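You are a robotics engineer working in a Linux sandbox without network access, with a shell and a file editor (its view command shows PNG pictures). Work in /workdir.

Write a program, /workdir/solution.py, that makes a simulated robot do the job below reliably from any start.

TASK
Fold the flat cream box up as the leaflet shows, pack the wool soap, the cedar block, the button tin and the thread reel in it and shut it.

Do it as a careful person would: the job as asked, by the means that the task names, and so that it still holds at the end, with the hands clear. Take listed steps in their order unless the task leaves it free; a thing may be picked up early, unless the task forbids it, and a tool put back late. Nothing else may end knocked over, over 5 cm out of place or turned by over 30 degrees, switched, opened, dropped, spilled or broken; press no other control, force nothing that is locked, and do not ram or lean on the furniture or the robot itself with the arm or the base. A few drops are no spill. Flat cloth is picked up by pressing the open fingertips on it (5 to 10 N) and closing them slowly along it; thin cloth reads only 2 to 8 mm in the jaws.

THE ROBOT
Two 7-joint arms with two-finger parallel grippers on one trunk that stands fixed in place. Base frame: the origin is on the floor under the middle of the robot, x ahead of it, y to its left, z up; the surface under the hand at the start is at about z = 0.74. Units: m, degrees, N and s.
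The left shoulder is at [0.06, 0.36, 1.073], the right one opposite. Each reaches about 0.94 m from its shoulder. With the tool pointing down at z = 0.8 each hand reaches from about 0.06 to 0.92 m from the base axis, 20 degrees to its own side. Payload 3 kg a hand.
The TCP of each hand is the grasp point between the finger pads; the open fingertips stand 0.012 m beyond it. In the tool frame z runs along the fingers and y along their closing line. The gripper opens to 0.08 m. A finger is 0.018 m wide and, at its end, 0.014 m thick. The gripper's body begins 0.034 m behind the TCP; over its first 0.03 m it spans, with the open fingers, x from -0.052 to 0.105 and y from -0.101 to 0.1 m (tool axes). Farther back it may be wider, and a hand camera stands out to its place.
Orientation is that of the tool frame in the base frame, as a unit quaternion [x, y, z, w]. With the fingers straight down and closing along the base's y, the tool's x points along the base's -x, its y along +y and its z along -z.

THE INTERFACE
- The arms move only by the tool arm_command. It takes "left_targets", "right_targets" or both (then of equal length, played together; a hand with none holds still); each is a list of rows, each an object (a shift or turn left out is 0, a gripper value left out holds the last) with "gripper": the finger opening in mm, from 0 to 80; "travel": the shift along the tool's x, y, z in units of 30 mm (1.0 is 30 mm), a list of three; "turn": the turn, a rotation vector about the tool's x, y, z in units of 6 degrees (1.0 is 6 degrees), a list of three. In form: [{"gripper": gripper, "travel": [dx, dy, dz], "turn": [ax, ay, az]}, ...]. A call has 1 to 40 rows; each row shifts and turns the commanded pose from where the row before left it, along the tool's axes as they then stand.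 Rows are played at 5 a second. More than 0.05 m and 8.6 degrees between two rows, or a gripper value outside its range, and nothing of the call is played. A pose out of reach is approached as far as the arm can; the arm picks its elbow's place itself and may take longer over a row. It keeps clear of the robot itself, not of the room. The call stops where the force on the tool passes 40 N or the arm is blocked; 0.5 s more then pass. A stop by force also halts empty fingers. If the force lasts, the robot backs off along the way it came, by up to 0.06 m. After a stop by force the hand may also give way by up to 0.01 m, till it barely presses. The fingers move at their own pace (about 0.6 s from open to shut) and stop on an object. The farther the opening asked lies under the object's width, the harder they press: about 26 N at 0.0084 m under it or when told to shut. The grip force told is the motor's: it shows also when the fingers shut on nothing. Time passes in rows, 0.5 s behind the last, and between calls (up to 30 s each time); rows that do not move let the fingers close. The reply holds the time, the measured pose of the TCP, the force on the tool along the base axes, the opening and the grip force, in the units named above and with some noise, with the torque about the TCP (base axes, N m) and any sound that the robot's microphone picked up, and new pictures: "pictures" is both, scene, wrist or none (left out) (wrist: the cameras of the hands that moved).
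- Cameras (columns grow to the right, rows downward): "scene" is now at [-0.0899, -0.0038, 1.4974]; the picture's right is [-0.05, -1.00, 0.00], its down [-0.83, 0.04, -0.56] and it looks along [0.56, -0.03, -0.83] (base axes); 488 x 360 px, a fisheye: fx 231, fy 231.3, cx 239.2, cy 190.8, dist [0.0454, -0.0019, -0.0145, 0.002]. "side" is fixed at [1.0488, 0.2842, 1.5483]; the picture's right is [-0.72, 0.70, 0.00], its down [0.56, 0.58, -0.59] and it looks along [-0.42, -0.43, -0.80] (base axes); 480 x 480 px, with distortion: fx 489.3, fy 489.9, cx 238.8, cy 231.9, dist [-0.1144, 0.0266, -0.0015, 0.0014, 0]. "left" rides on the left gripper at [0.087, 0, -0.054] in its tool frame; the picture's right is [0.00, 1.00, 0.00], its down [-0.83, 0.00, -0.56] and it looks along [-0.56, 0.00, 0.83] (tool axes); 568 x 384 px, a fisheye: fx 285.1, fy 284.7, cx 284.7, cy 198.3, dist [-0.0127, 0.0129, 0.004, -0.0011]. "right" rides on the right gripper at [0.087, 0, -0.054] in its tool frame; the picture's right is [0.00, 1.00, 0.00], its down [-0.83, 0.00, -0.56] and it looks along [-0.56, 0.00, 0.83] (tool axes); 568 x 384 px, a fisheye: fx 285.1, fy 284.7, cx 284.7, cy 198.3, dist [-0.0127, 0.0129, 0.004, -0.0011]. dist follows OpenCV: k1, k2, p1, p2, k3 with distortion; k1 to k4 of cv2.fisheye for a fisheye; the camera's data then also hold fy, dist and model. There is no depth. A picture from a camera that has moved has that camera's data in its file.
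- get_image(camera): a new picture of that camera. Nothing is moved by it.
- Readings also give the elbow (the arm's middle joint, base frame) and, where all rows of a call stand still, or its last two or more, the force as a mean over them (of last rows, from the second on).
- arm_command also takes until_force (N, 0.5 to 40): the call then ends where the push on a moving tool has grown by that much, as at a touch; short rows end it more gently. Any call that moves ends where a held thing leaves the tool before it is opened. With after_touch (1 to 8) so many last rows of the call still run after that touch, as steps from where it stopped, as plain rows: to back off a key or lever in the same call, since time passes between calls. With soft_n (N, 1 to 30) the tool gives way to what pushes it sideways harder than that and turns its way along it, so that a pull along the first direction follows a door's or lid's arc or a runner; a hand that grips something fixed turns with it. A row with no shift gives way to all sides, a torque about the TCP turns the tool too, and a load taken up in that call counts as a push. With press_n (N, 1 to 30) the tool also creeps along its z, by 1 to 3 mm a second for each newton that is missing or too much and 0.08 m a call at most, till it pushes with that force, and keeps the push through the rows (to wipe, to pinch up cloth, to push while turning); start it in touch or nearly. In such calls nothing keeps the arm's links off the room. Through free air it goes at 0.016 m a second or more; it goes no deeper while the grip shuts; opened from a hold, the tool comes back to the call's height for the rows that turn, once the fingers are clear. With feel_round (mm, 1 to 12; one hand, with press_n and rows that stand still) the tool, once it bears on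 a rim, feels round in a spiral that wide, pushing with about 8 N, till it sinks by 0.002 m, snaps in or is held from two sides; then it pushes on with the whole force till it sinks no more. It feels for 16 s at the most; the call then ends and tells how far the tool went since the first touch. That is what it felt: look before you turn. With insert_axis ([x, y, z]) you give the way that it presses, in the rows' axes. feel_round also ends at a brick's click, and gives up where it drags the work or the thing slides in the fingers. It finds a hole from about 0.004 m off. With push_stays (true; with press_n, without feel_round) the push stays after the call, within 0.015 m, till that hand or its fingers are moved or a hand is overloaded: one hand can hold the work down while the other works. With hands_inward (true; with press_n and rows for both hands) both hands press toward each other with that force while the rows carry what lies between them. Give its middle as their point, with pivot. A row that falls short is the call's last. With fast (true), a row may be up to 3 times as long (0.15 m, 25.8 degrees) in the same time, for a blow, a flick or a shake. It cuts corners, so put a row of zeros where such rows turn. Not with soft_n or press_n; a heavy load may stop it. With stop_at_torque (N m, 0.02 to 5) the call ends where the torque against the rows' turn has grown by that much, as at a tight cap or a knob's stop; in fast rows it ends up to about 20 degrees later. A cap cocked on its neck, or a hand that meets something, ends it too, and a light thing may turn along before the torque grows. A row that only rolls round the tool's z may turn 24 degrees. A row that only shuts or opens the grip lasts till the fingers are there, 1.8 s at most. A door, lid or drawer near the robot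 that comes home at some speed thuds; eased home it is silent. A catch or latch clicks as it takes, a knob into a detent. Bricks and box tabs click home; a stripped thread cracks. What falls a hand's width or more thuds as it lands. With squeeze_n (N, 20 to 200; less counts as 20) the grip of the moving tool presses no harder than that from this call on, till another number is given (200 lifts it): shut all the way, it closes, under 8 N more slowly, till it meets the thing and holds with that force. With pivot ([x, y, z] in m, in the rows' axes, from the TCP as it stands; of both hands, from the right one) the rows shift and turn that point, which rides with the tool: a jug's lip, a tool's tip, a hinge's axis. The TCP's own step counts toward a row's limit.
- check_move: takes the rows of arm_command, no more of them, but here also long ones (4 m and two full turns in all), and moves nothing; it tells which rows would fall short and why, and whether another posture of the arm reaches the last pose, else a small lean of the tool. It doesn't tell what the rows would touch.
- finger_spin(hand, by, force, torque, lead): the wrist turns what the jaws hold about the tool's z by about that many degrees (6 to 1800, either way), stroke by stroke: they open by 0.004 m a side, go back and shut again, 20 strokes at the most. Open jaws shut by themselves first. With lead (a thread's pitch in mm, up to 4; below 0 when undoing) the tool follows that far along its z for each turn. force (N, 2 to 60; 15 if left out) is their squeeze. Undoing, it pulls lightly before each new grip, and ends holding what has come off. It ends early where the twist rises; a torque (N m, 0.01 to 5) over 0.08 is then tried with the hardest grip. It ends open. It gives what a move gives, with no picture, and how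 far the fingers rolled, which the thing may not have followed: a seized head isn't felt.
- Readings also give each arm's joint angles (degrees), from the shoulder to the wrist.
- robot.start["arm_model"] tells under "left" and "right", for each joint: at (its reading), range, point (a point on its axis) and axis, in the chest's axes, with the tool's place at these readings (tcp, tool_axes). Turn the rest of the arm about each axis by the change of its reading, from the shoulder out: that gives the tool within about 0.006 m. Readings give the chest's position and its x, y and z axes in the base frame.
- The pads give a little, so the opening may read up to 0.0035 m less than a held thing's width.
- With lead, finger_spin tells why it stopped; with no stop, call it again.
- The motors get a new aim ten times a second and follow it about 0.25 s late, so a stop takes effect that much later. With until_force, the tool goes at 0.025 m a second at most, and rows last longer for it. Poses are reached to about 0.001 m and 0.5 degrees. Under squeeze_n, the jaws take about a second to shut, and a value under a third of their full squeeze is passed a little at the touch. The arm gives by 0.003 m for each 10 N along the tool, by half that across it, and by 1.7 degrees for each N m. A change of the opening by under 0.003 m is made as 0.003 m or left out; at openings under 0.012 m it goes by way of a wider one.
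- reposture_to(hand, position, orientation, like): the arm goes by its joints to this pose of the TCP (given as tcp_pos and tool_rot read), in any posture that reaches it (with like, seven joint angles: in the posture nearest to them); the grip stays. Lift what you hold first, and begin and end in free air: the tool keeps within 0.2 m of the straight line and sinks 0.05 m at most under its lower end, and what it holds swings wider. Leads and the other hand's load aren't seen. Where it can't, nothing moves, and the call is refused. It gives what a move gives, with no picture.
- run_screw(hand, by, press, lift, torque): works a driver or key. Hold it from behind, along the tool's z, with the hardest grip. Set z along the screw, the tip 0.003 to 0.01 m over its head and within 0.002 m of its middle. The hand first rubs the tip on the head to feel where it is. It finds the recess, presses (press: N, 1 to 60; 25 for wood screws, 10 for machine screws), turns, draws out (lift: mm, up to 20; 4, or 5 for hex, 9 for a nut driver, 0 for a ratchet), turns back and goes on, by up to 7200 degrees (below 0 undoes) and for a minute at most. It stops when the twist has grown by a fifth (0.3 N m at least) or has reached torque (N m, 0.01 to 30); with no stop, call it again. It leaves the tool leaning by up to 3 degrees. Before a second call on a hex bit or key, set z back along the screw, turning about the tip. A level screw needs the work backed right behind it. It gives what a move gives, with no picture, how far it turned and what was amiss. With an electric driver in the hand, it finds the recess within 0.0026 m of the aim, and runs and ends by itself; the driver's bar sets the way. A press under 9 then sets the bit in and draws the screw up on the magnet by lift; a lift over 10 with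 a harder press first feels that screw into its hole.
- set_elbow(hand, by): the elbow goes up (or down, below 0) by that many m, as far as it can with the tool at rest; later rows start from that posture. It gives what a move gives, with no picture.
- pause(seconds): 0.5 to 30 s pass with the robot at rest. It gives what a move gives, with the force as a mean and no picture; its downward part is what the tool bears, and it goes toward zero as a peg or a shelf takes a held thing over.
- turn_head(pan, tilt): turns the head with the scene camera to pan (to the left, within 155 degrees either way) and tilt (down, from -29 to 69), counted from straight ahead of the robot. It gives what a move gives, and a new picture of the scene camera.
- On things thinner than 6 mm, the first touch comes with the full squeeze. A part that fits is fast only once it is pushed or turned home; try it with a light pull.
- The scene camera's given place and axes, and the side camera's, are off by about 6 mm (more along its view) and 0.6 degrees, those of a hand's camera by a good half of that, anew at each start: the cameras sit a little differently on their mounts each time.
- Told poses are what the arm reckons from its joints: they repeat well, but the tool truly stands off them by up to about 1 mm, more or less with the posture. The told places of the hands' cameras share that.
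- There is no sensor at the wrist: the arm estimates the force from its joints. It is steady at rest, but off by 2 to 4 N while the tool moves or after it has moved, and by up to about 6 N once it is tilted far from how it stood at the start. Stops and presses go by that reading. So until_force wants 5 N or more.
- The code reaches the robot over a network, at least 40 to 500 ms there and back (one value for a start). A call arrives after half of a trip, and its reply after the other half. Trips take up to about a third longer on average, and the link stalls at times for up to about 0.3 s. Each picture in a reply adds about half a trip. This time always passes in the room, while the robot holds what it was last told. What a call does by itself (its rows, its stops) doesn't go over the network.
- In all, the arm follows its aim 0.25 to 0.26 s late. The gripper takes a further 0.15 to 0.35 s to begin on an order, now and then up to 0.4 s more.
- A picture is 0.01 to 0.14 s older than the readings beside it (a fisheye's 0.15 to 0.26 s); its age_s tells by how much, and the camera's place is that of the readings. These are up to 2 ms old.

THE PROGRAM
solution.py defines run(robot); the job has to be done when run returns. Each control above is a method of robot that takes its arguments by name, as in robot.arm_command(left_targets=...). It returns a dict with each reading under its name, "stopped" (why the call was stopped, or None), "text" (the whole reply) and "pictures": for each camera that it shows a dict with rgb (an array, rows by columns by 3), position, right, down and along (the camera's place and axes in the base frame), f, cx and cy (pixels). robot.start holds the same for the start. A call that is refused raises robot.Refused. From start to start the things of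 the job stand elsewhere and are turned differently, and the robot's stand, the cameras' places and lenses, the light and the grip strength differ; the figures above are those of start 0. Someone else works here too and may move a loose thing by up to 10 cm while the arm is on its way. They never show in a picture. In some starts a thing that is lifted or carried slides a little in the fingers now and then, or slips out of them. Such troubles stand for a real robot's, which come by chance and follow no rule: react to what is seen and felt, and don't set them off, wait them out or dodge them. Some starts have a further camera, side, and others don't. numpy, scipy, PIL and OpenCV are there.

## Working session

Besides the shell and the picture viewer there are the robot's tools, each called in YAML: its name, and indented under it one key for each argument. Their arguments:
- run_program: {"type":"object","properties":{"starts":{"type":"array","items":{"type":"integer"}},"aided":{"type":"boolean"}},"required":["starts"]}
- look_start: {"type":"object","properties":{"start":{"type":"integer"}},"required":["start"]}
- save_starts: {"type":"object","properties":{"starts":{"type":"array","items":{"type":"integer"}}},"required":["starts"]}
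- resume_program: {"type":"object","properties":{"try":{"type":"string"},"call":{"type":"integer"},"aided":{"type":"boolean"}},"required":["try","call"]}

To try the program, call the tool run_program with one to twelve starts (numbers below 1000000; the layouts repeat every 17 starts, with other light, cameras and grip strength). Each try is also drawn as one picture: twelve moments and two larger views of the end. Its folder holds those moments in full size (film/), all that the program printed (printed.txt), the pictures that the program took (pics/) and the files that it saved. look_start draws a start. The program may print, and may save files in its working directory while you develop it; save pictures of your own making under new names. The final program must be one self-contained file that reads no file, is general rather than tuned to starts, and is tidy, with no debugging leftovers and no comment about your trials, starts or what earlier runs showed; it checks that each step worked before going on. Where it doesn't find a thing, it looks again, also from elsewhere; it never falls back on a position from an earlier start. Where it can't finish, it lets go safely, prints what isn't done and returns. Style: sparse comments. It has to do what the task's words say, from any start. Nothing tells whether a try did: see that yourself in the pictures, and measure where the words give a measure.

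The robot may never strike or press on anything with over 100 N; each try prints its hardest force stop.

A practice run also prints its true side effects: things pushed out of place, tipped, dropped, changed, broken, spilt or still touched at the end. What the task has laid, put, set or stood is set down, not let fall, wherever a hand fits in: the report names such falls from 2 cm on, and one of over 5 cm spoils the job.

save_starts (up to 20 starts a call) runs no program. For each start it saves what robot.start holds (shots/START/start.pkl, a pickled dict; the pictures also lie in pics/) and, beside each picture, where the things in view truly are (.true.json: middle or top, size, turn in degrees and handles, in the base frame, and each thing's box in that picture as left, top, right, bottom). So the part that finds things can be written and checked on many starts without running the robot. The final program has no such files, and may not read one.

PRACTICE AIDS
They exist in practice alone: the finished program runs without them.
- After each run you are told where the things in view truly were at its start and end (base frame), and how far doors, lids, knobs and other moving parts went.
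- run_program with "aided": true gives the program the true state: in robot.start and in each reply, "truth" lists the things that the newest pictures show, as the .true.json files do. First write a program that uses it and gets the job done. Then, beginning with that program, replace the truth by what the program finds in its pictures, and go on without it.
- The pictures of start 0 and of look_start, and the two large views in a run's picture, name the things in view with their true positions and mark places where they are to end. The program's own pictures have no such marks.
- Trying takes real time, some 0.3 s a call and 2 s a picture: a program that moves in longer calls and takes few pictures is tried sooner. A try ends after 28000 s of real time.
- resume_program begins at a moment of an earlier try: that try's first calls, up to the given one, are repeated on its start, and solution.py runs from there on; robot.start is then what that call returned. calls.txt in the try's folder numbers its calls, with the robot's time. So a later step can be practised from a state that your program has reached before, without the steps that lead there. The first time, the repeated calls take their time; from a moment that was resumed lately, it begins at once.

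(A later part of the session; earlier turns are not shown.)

View /workdir/view/all_side0.png

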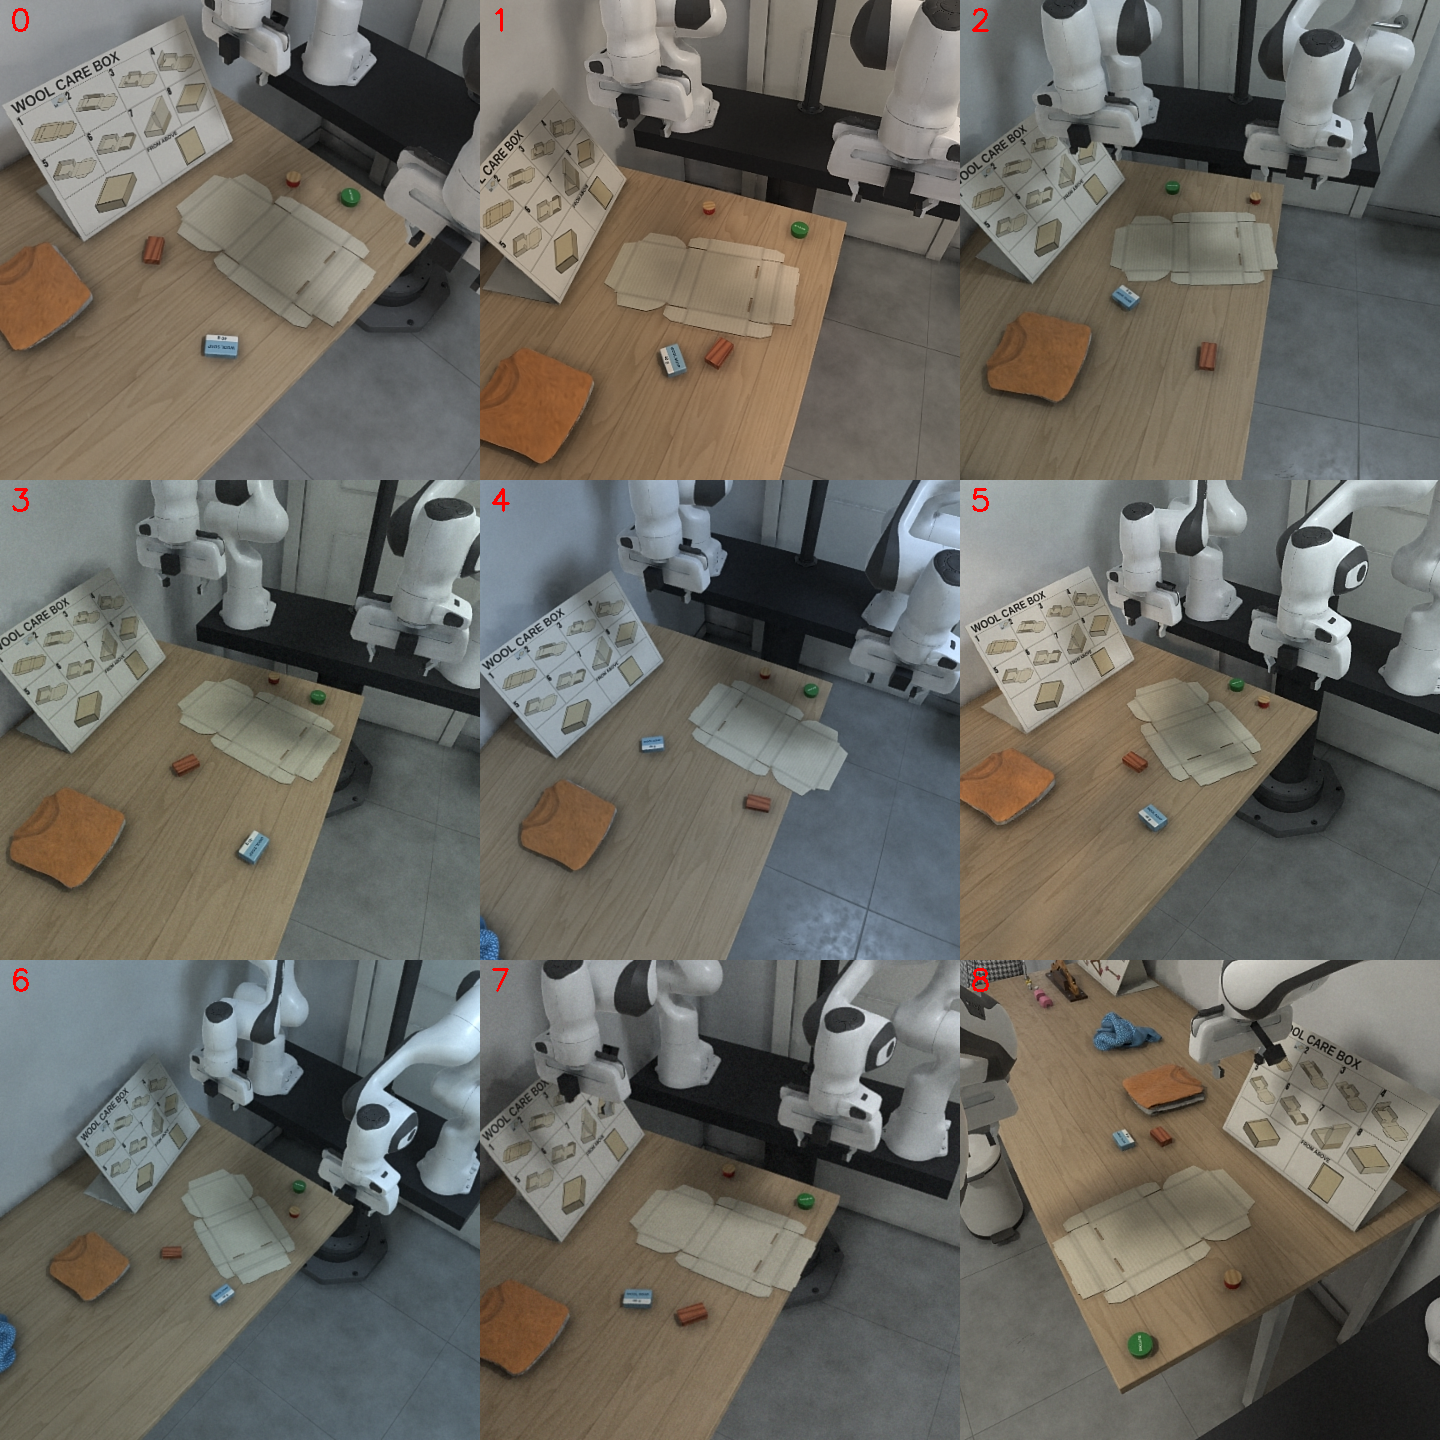

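View /workdir/view/all_side1.png

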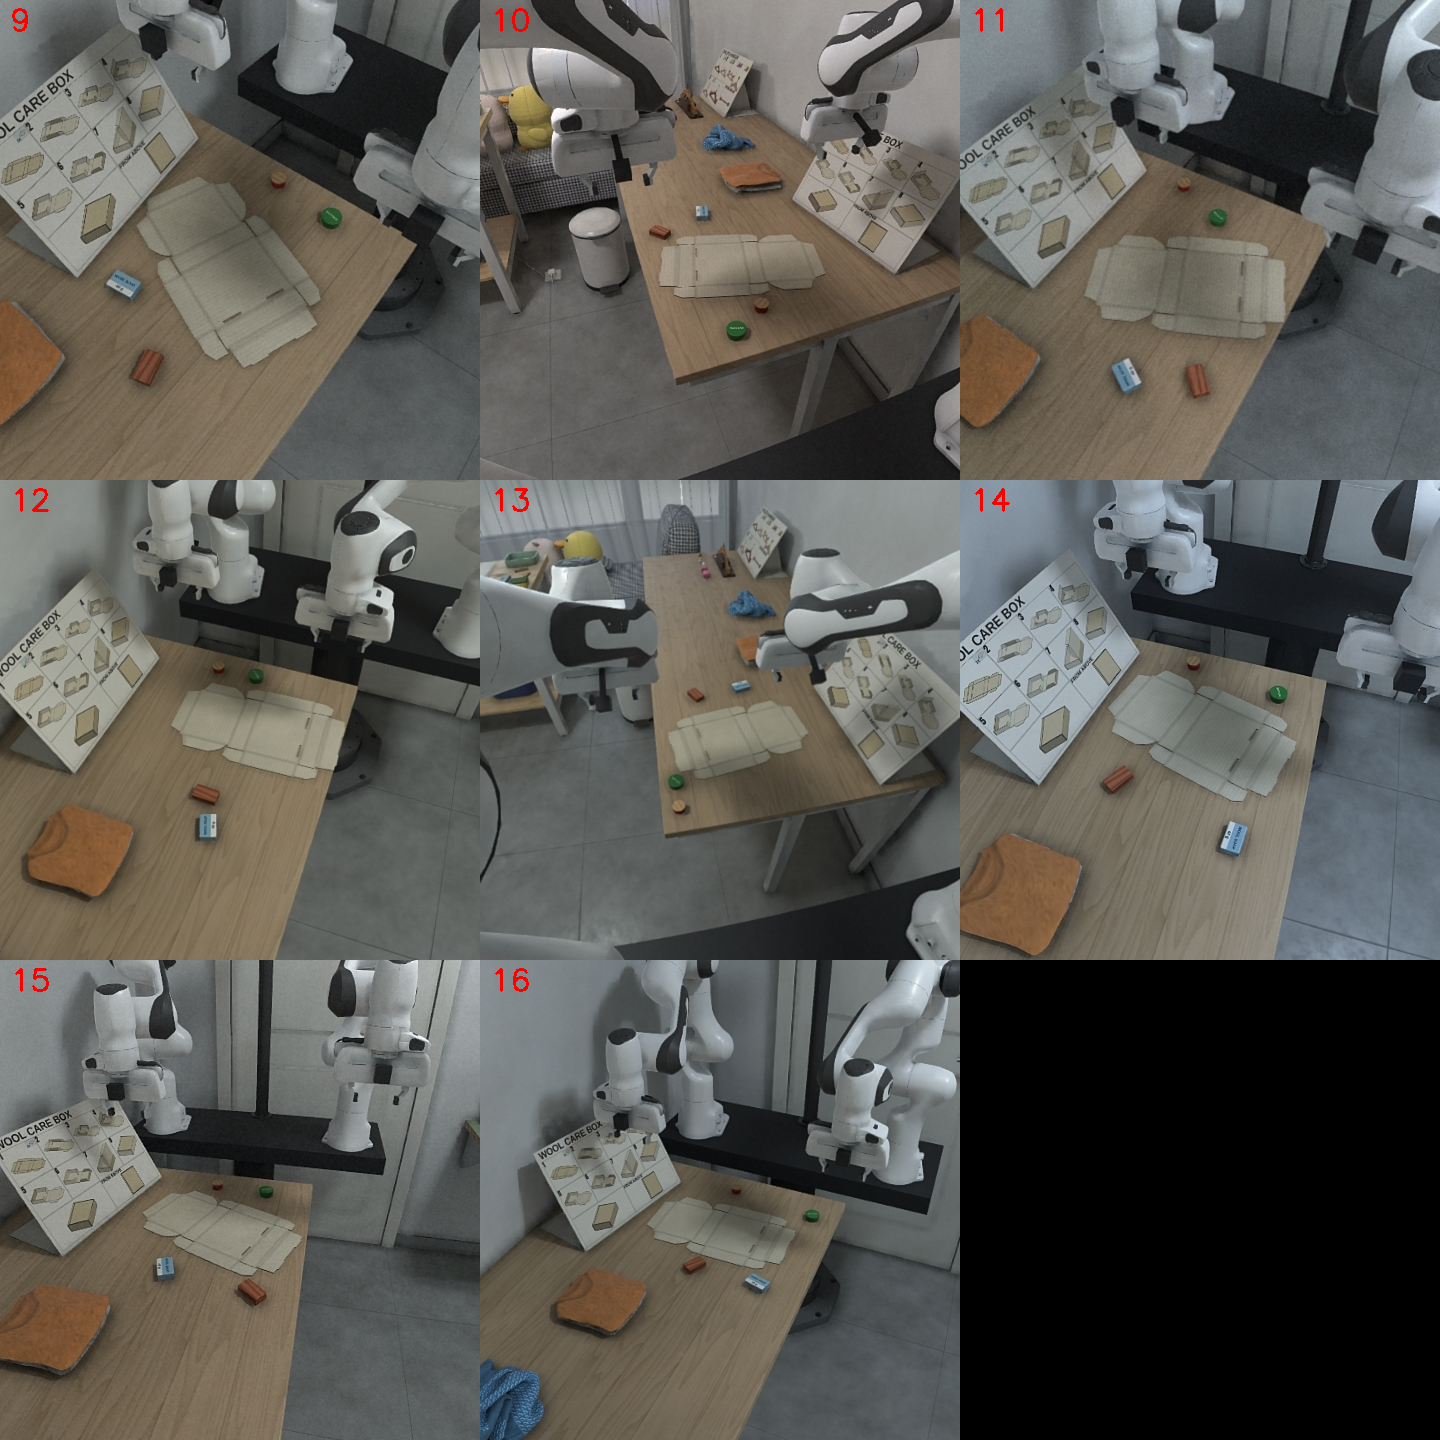

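View /workdir/view/all_scene0.png

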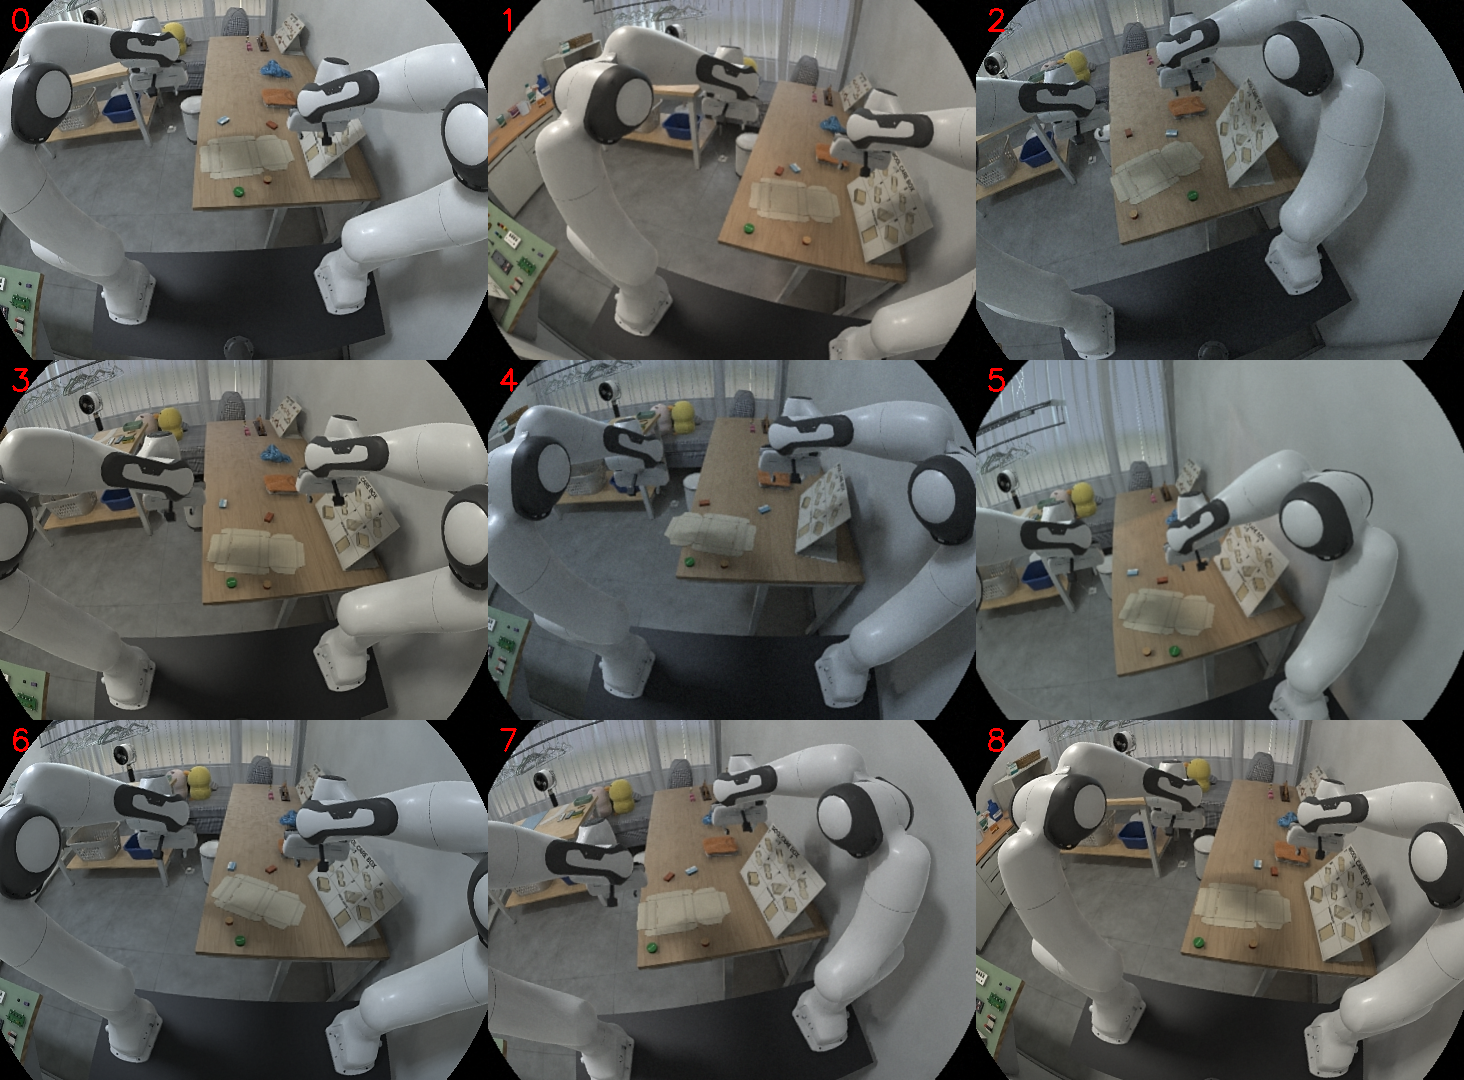

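View /workdir/view/all_right0.png

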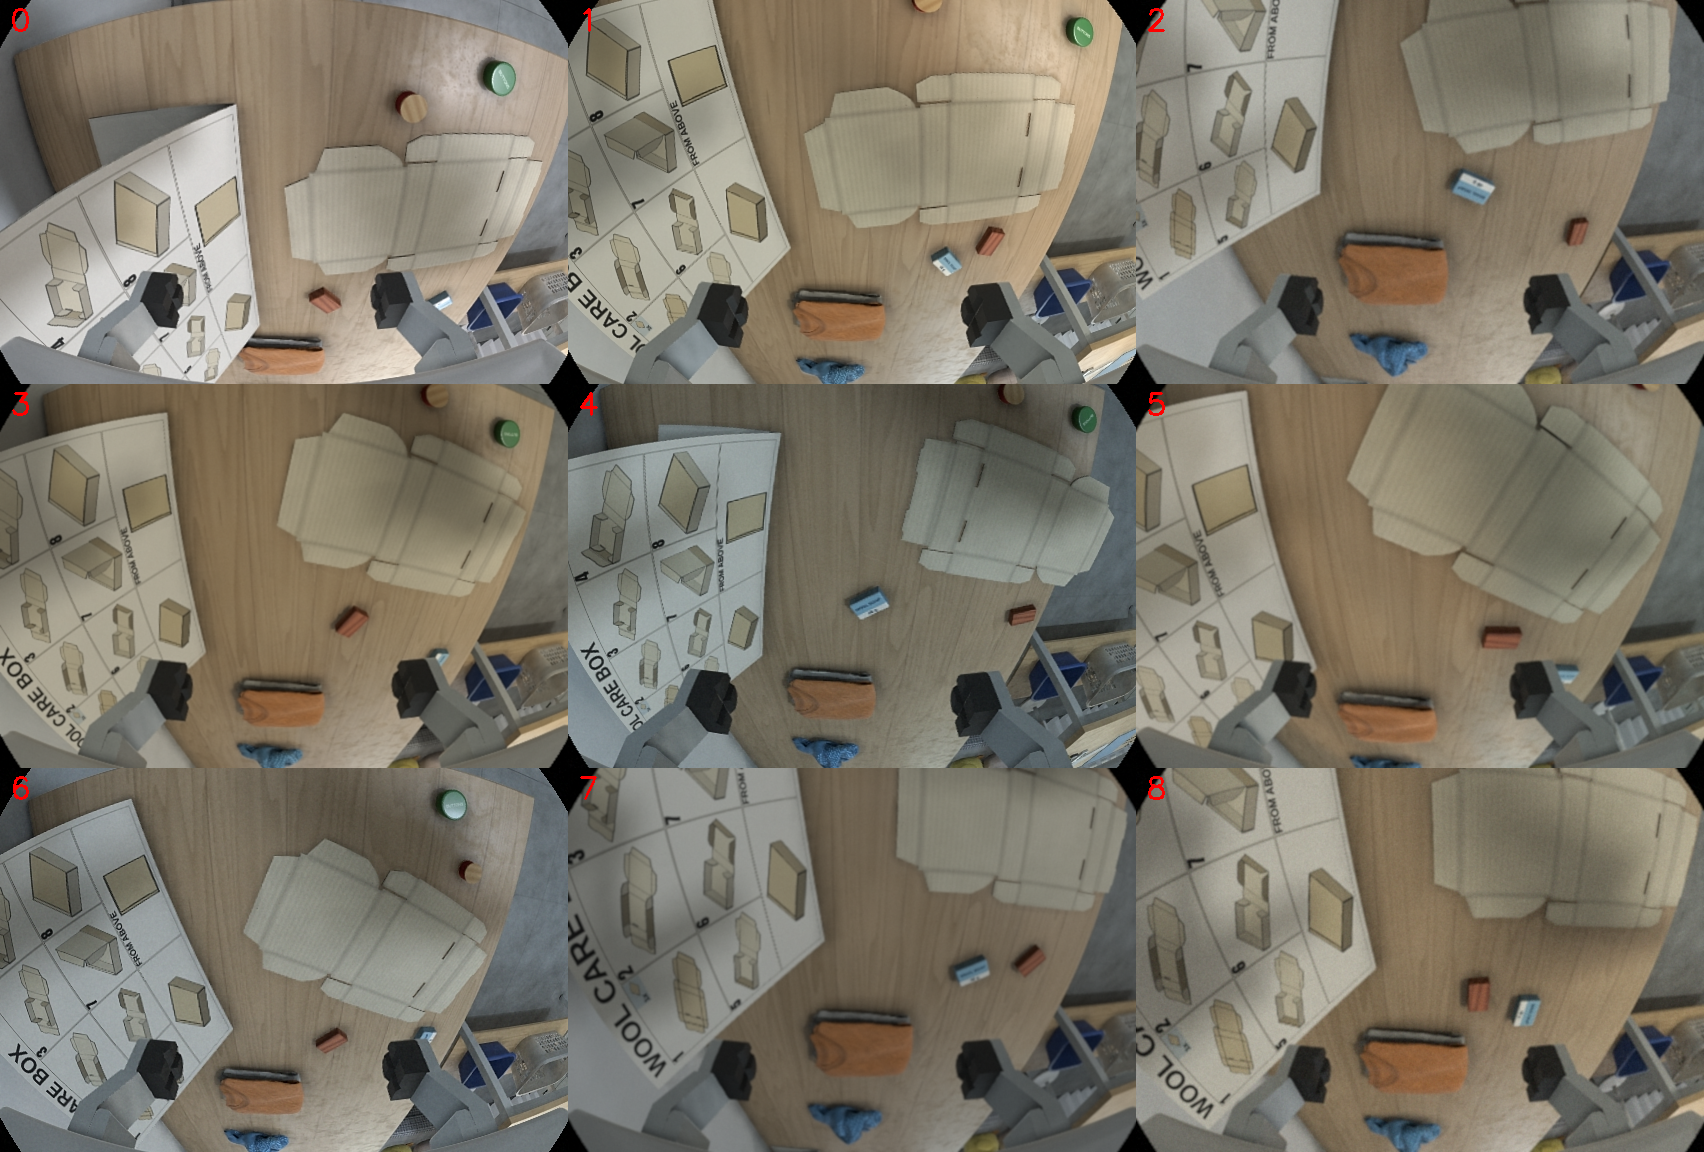

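```bash
mkdir -p /workdir/dev && cd /workdir/dev && cat > lib0.py <<'EOF'
import numpy as np, cv2, json, pickle
from scipy.spatial.transform import Rotation as Rot
np.set_printoptions(precision=4, suppress=True)
def unit(v):
    v=np.asarray(v,float); return v/np.linalg.norm(v)
def rot(axis,deg): return Rot.from_rotvec(unit(axis)*np.radians(deg)).as_matrix()
DOWN=np.diag([-1.,1,-1])
def frame(z,y):
    z=unit(z); y=unit(np.asarray(y,float)-np.dot(y,z)*z); return np.column_stack([np.cross(y,z),y,z])
CAM_P=np.array([0.087,0,-0.054]); CAM_R=np.column_stack([[0,1,0],[-0.8264,0,-0.5631],[-0.5631,0,0.8264]])
class Bot:
    def __init__(s,robot):
        s.r=robot; s.take(robot.start)
    def take(s,rep):
        s.rep=rep
        s.p={h:np.array(rep[h+'_tcp_pos']) for h in('left','right')}
        s.R={h:Rot.from_quat(rep[h+'_tool_rot']).as_matrix() for h in('left','right')}
        return rep
    def rows(s,h,poses):
        p,R=s.p[h],s.R[h]; out=[]
        for q,Q,g in poses:
            row={'travel':(R.T@(q-p)/0.03).tolist(),'turn':(np.degrees(Rot.from_matrix(R.T@Q).as_rotvec())/6).tolist()}
            if g is not None: row['gripper']=float(g)
            out.append(row); p,R=q,Q
        return out
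    def line(s,p0,R0,p1,R1,g=None,step=0.04,ang=8,n=None):
        rv=Rot.from_matrix(R0.T@R1).as_rotvec()
        if n is None: n=max(1,int(np.ceil(max(np.linalg.norm(p1-p0)/step,np.degrees(np.linalg.norm(rv))/ang))))
        return [(p0+(p1-p0)*k/n,R0@Rot.from_rotvec(rv*k/n).as_matrix(),g) for k in range(1,n+1)]
    def play(s,h,poses,**kw):
        for i in range(0,len(poses),40):
            rep=s.take(s.r.arm_command(**{h+'_targets':s.rows(h,poses[i:i+40])},**kw))
            if rep['stopped']: print('STOP',rep['stopped']); break
        return rep
    def go(s,h,p,R=None,g=None,step=0.04,ang=8,**kw):
        R=s.R[h] if R is None else R
        rep=s.play(h,s.line(s.p[h],s.R[h],np.asarray(p,float),R,g,step,ang),**kw)
        return rep
    def cam_to(s,h,pos,along,right,**kw):
        a=unit(along); r=unit(np.asarray(right,float)-np.dot(right,a)*a)
        R=np.column_stack([r,np.cross(a,r),a])@CAM_R.T
        return s.go(h,np.asarray(pos)-R@CAM_P,R,**kw)
EOF
cat > e1.py <<'EOF'
def run(robot):
    b=Bot(robot)
    print(robot.start.keys())
    b.go('left',[0.55,0.35,1.1],DOWN)
    for x in (0.56,0.66,0.76):
        for z,y in ((1.0,-0.30),(0.93,-0.25)):
            r=b.cam_to('right',[x,y+0.03,z+0.03],[0,-0.8,-0.6],[1,0,0],pictures='wrist')
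            print(r['text'])
    b.go('right',[0.6,-0.1,1.0],DOWN)
    for y in (-0.2,-0.05,0.08):
        r=b.cam_to('right',[0.59,y,0.97],[0,0,-1],[0,1,0],pictures='wrist')
        print(r['text'])
    print(json.dumps(r['truth']))
    r=b.go('right',[0.6,-0.1,1.0],DOWN,g=0,pictures='both')
    print(r['text'])
EOF
cat lib0.py e1.py > ../solution.py
```

```text
(no output)
```

run_program:
  starts: [0]
  aided: true

```text
start 0: the program ran to its end; ended at 22 s after 12 calls; force stops 0; side effects: none; picture: runs/002_start0/film.png
truly, at the start (base frame, m): flat cream box middle [0.593, -0.021, 0.741], turned -175.0 degrees; wool soap middle [0.826, 0.025, 0.749], turned -48.0 degrees; flat cream box inside top [0.593, -0.022, 0.743], turned -175.0 degrees; cedar block middle [0.783, -0.215, 0.749], turned -140.0 degrees; button tin middle [0.395, -0.03, 0.749], turned 49.0 degrees; thread reel middle [0.446, -0.148, 0.75], turned 32.0 degrees; flat cream box right lid wing middle [0.518, -0.198, 0.741], turned to 0.0 degrees (shut 90.0, open 0.0); flat cream box lid flap middle [0.615, -0.264, 0.741], turned to 0.0 degrees (shut 90.0, open 0.0); box leaflet middle [0.661, -0.431, 0.873], turned -180.0 degrees; flat cream box lid middle [0.608, -0.187, 0.741], turned to -0.0 degrees (shut 90.0, open 0.0); flat cream box right back ear middle [0.501, -0.115, 0.741], turned to 0.0 degrees (shut 90.0, open 0.0); flat cream box back wall middle [0.601, -0.107, 0.741], turned to -0.0 degrees (shut 90.0, open 0.0); flat cream box inner wall middle [0.581, 0.11, 0.741], turned to 0.0 degrees (shut 90.0, open 0.0); flat cream box left lid wing middle [0.7, -0.182, 0.741], turned to 0.0 degrees (shut 90.0, open 0.0); flat cream box right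 side middle [0.492, -0.03, 0.741], turned to 0.0 degrees (shut 90.0, open 0.0); flat cream box wall top middle [0.583, 0.088, 0.741], turned to -0.0 degrees (shut 90.0, open 0.0)
truly, at the end (base frame, m): flat cream box middle [0.593, -0.021, 0.741], turned -175.0 degrees; wool soap middle [0.826, 0.025, 0.749], turned -48.0 degrees; flat cream box inside top [0.593, -0.022, 0.743], turned -175.0 degrees; cedar block middle [0.783, -0.215, 0.749], turned -140.0 degrees; button tin middle [0.395, -0.03, 0.749], turned 49.0 degrees; thread reel middle [0.446, -0.148, 0.75], turned 32.0 degrees; flat cream box back wall middle [0.601, -0.107, 0.741], turned to -0.0 degrees (shut 90.0, open 0.0); flat cream box lid middle [0.608, -0.187, 0.741], turned to -0.0 degrees (shut 90.0, open 0.0); flat cream box right back ear middle [0.501, -0.115, 0.741], turned to 0.0 degrees (shut 90.0, open 0.0); flat cream box left back ear middle [0.701, -0.097, 0.741], turned to 0.0 degrees (shut 90.0, open 0.0); flat cream box right side middle [0.492, -0.03, 0.741], turned to 0.0 degrees (shut 90.0, open 0.0); flat cream box right lid wing middle [0.518, -0.198, 0.741], turned to 0.0 degrees (shut 90.0, open 0.0); flat cream box left lid wing middle [0.7, -0.182, 0.741], turned to 0.0 degrees (shut 90.0, open 0.0); flat cream box left side middle [0.694, -0.012, 0.741], turned to 0.0 degrees (shut 90.0, open 0.0); flat cream box lid flap middle [0.615, -0.264, 0.741], turned to 0.0 degrees (shut 90.0, open 0.0); flat cream box front wall middle [0.585, 0.065, 0.741], turned to -0.0 degrees (shut 90.0, open 0.0)
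truly, parts that move: flat cream box right lid wing turns from 90 (shut) to 0 (open) degrees: 0 at the start, 0 to 0 on the way, 0 at the end; flat cream box lid flap turns from 90 (shut) to 0 (open) degrees: 0 at the start, 0 to 0 on the way, 0 at the end; flat cream box lid turns from 90 (shut) to 0 (open) degrees: -0 at the start, -0 to -0 on the way, -0 at the end; flat cream box right back ear turns from 90 (shut) to 0 (open) degrees: 0 at the start, 0 to 0 on the way, 0 at the end; flat cream box back wall turns from 90 (shut) to 0 (open) degrees: -0 at the start, -0 to -0 on the way, -0 at the end; flat cream box inner wall turns from 90 (shut) to 0 (open) degrees: 0 at the start, 0 to 0 on the way, 0 at the end; flat cream box left lid wing turns from 90 (shut) to 0 (open) degrees: 0 at the start, 0 to 0 on the way, 0 at the end; flat cream box right side turns from 90 (shut) to 0 (open) degrees: 0 at the start, 0 to 0 on the way, 0 at the end
 "now": -0.0, "shut_open": [90.0, 0.0]}, {"name": "flat cream box wall top", "centre": [0.583, 0.088, 0.741], "moves": "turns", "axis": [1.0, 0.09, 0.0], "pivot": [0.584, 0.084, 0.741], "now": -0.0, "shut_open": [90.0, 0.0]}, {"name": "flat cream box inner wall", "centre": [0.581, 0.11, 0.741], "handles": [[0.58, 0.121, 0.741]], "moves": "turns", "axis": [1.0, 0.09, 0.0], "pivot": [0.583, 0.091, 0.741], "now": 0.0, "shut_open": [90.0, 0.0]}, {"name": "flat cream box left side", "centre": [0.694, -0.012, 0.741], "moves": "turns", "axis": [0.09, -1.0, 0.0], "pivot": [0.674, -0.013, 0.741], "now": 0.0, "shut_open": [90.0, 0.0]}, {"name": "flat cream box right front ear", "centre": [0.485, 0.057, 0.741], "handles": [[0.487, 0.076, 0.741]], "moves": "turns", "axis": [1.0, 0.09, 0.0], "pivot": [0.486, 0.033, 0.741], "now": -0.0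, "shut_open": [90.0, 0.0]}, {"name": "flat cream box back wall", "centre": [0.601, -0.107, 0.741], "moves": "turns", "axis": [-1.0, -0.09, 0.0], "pivot": [0.599, -0.087, 0.741], "now": -0.0, "shut_open": [90.0, 0.0]}, {"name": "flat cream box right side", "centre": [0.492, -0.03, 0.741], "moves": "turns", "axis": [-0.09, 1.0, 0.0], "pivot": [0.512, -0.028, 0.741], "now": 0.0, "shut_open": [90.0, 0.0]}, {"name": "flat cream box left back ear", "centre": [0.701, -0.097, 0.741], "handles": [[0.695, -0.114, 0.741]], "moves": "turns", "axis": [-1.0, -0.09, 0.0], "pivot": [0.7, -0.075, 0.741], "now": 0.0, "shut_open": [90.0, 0.0]}, {"name": "flat cream box right back ear", "centre": [0.501, -0.115, 0.741], "handles": [[0.506, -0.131, 0.741]], "moves": "turns", "axis": [-1.0, -0.09, 0.0], "pivot": [0.498, -0.093, 0.741], "now": 0.0, "shut_open": [90.0, 0.0]}]
clock: 21.6
left_tcp_pos: [0.5497, 0.3497, 1.0999]
left_tool_rot: [0.0, 1.0, 0.0, 0.0]
left_force: [-0.6, 0.3, 0.5]
left_torque: [-0.04, -0.14, -0.17]
left_opening: 0.0801
left_finger_force: 0.1
left_joint angles: [1.3, -11.1, -0.1, 126.8, 0.0, 64.4, 1.2]
left_elbow: [0.08, 0.3601, 1.3989]
right_tcp_pos: [0.6, -0.1015, 0.9999]
right_tool_rot: [0.001, 1.0, -0.002, -0.001]
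right_force: [0.2, 1.5, 1.3]
right_torque: [-0.13, 0.15, -0.02]
right_opening: 0.0
right_finger_force: 20.4
right_joint angles: [-2.2, 14.7, 29.5, 112.5, -8.9, 55.1, 31.7]
right_elbow: [0.2111, -0.3249, 1.36]
right joints allow a turn about the tool's z of: [90.0, -270.0]
chest position: [-0.0003, -0.0, 1.0728]
chest axes: [[1.0, -0.0003, 0.0001], [0.0003, 1.0, 0.0001], [-0.0001, -0.0001, 1.0]]
head pan, tilt: [-2.9, 56.1]
```

```bash
cd /workdir/runs/002_start0; ls . pics film; cat calls.txt | cut -c1-200; head -60 printed.txt | cut -c1-200
```

```text
.:
calls.txt
film
film.png
pics
printed.txt
solution.py

film:
00_0s.png
01_0s.png
02_6s.png
03_6s.png
04_11s.png
05_11s.png
06_18s.png
07_18s.png
08_22s.png
09_22s.png
10_22s.png
11_22s.png

pics:
000_left.json
000_left.png
000_right.json
000_right.png
000_scene.json
000_scene.png
000_side.json
000_side.png
002_right.json
002_right.png
003_right.json
003_right.png
005_right.json
005_right.png
006_right.json
006_right.png
007_right.json
007_right.png
008_right.json
008_right.png
011_right.json
011_right.png
012_right.json
012_right.png
014_right.json
014_right.png
015_right.json
015_right.png
015_scene.json
015_scene.png
1 1.4 s arm_command
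2 4.5 s arm_command
3 5.8 s arm_command
4 7.3 s arm_command
5 8.6 s arm_command
6 10.1 s arm_command
7 11.3 s arm_command
8 14.4 s arm_command
9 16.0 s arm_command
10 17.5 s arm_command
11 19.1 s arm_command
12 21.6 s arm_command
dict_keys(['stopped', 'text', 'clock', 'left_tcp_pos', 'left_tool_rot', 'left_force', 'left_torque', 'left_opening', 'left_finger_force', 'left_joint angles', 'left_elbow', 'right_tcp_pos', 'right_too
clock: 4.5
left_tcp_pos: [0.5495, 0.3498, 1.1]
left_tool_rot: [0.0, 1.0, 0.0, 0.0]
left_force: [-0.2, -1.3, -1.1]
left_torque: [0.03, 0.03, -0.01]
left_opening: 0.0801
left_finger_force: 0.1
left_joint angles: [1.3, -11.2, -0.1, 126.8, 0.0, 64.3, 1.2]
left_elbow: [0.08, 0.3601, 1.3989]
right_tcp_pos: [0.5602, -0.37, 1.0071]
right_tool_rot: [0.699, 0.697, -0.115, 0.116]
right_force: [-1.0, -0.4, 3.9]
right_torque: [-0.01, 0.0, -0.07]
right_opening: 0.0801
right_finger_force: 0.0
right_joint angles: [-11.6, -2.6, 15.7, 132.0, -22.5, 54.0, 108.0]
right_elbow: [0.1281, -0.351, 1.3922]
right joints allow a turn about the tool's z of: [10.0, -310.0]
chest position: [-0.0001, 0.0001, 1.0728]
chest axes: [[1.0, 0.0001, 0.0001], [-0.0001, 1.0, 0.0], [-0.0001, 0.0, 1.0]]
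head pan, tilt: [-2.9, 56.1]
clock: 5.8
left_tcp_pos: [0.5493, 0.3497, 1.1001]
left_tool_rot: [0.0, 1.0, 0.0, 0.0]
left_force: [-0.6, -1.1, -0.2]
left_torque: [0.09, -0.07, -0.05]
left_opening: 0.0801
left_finger_force: 0.0
left_joint angles: [1.3, -11.2, -0.1, 126.9, 0.0, 64.3, 1.2]
left_elbow: [0.08, 0.3601, 1.3989]
right_tcp_pos: [0.5589, -0.3194, 0.9368]
right_tool_rot: [0.698, 0.697, -0.116, 0.116]
right_force: [-0.4, -0.6, 1.6]
right_torque: [0.04, -0.07, 0.06]
right_opening: 0.0801
right_finger_force: 0.1
right_joint angles: [-8.5, 5.6, 17.9, 133.2, -27.8, 48.1, 119.4]
right_elbow: [0.1722, -0.351, 1.3799]
right joints allow a turn about the tool's z of: [0.0, -330.0]
chest position: [-0.0003, -0.0, 1.0728]
chest axes: [[1.0, 0.0001, 0.0001], [-0.0001, 1.0, 0.0001], [-0.0001, -0.0001, 1.0]]
head pan, tilt: [-2.9, 56.1]
clock: 7.3
left_tcp_pos: [0.5494, 0.3496, 1.1]
left_tool_rot: [0.0, 1.0, 0.0, 0.0]
left_force: [-0.6, -0.2, -1.4]
left_torque: [-0.01, -0.02, -0.09]
left_opening: 0.0801
left_finger_force: 0.0
left_joint angles: [1.3, -11.2, -0.1, 126.9, 0.0, 64.3, 1.2]
left_elbow: [0.08, 0.3601, 1.3989]
right_tcp_pos: [0.6608, -0.3699, 1.0065]
right_tool_rot: [0.698, 0.697, -0.116, 0.114]
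right_force: [1.0, -1.4, 2.6]
right_torque: [0.19, 0.07, -0.12]
right_opening: 0.0801
right_finger_force: 0.0
right_joint angles: [-6.7, 14.0, 11.2, 110.6, -24.9, 59.7, 107.7]
right_elbow: [0.216, -0.3619, 1.3598]
```

```bash
cd /workdir; python3 -c "
import cv2, numpy as np
ims=[cv2.imread(f'runs/002_start0/pics/{n}_right.png')[::-1,::-1] for n in ['002','005','007','003','006','008']]
g=np.vstack([np.hstack([ims[2],ims[0]]),np.hstack([ims[5],ims[3]])])
cv2.imwrite('view/a.png',cv2.resize(g,None,fx=1.6,fy=1.6,interpolation=cv2.INTER_CUBIC))
ims=[cv2.imread(f'runs/002_start0/pics/{n}_right.png') for n in ['011','012','014','015']]
g=np.vstack([np.hstack(ims[:2]),np.hstack(ims[2:])])
cv2.imwrite('view/b.png',cv2.resize(g,None,fx=1.6,fy=1.6,interpolation=cv2.INTER_CUBIC))
"
```

```text
(no output)
```

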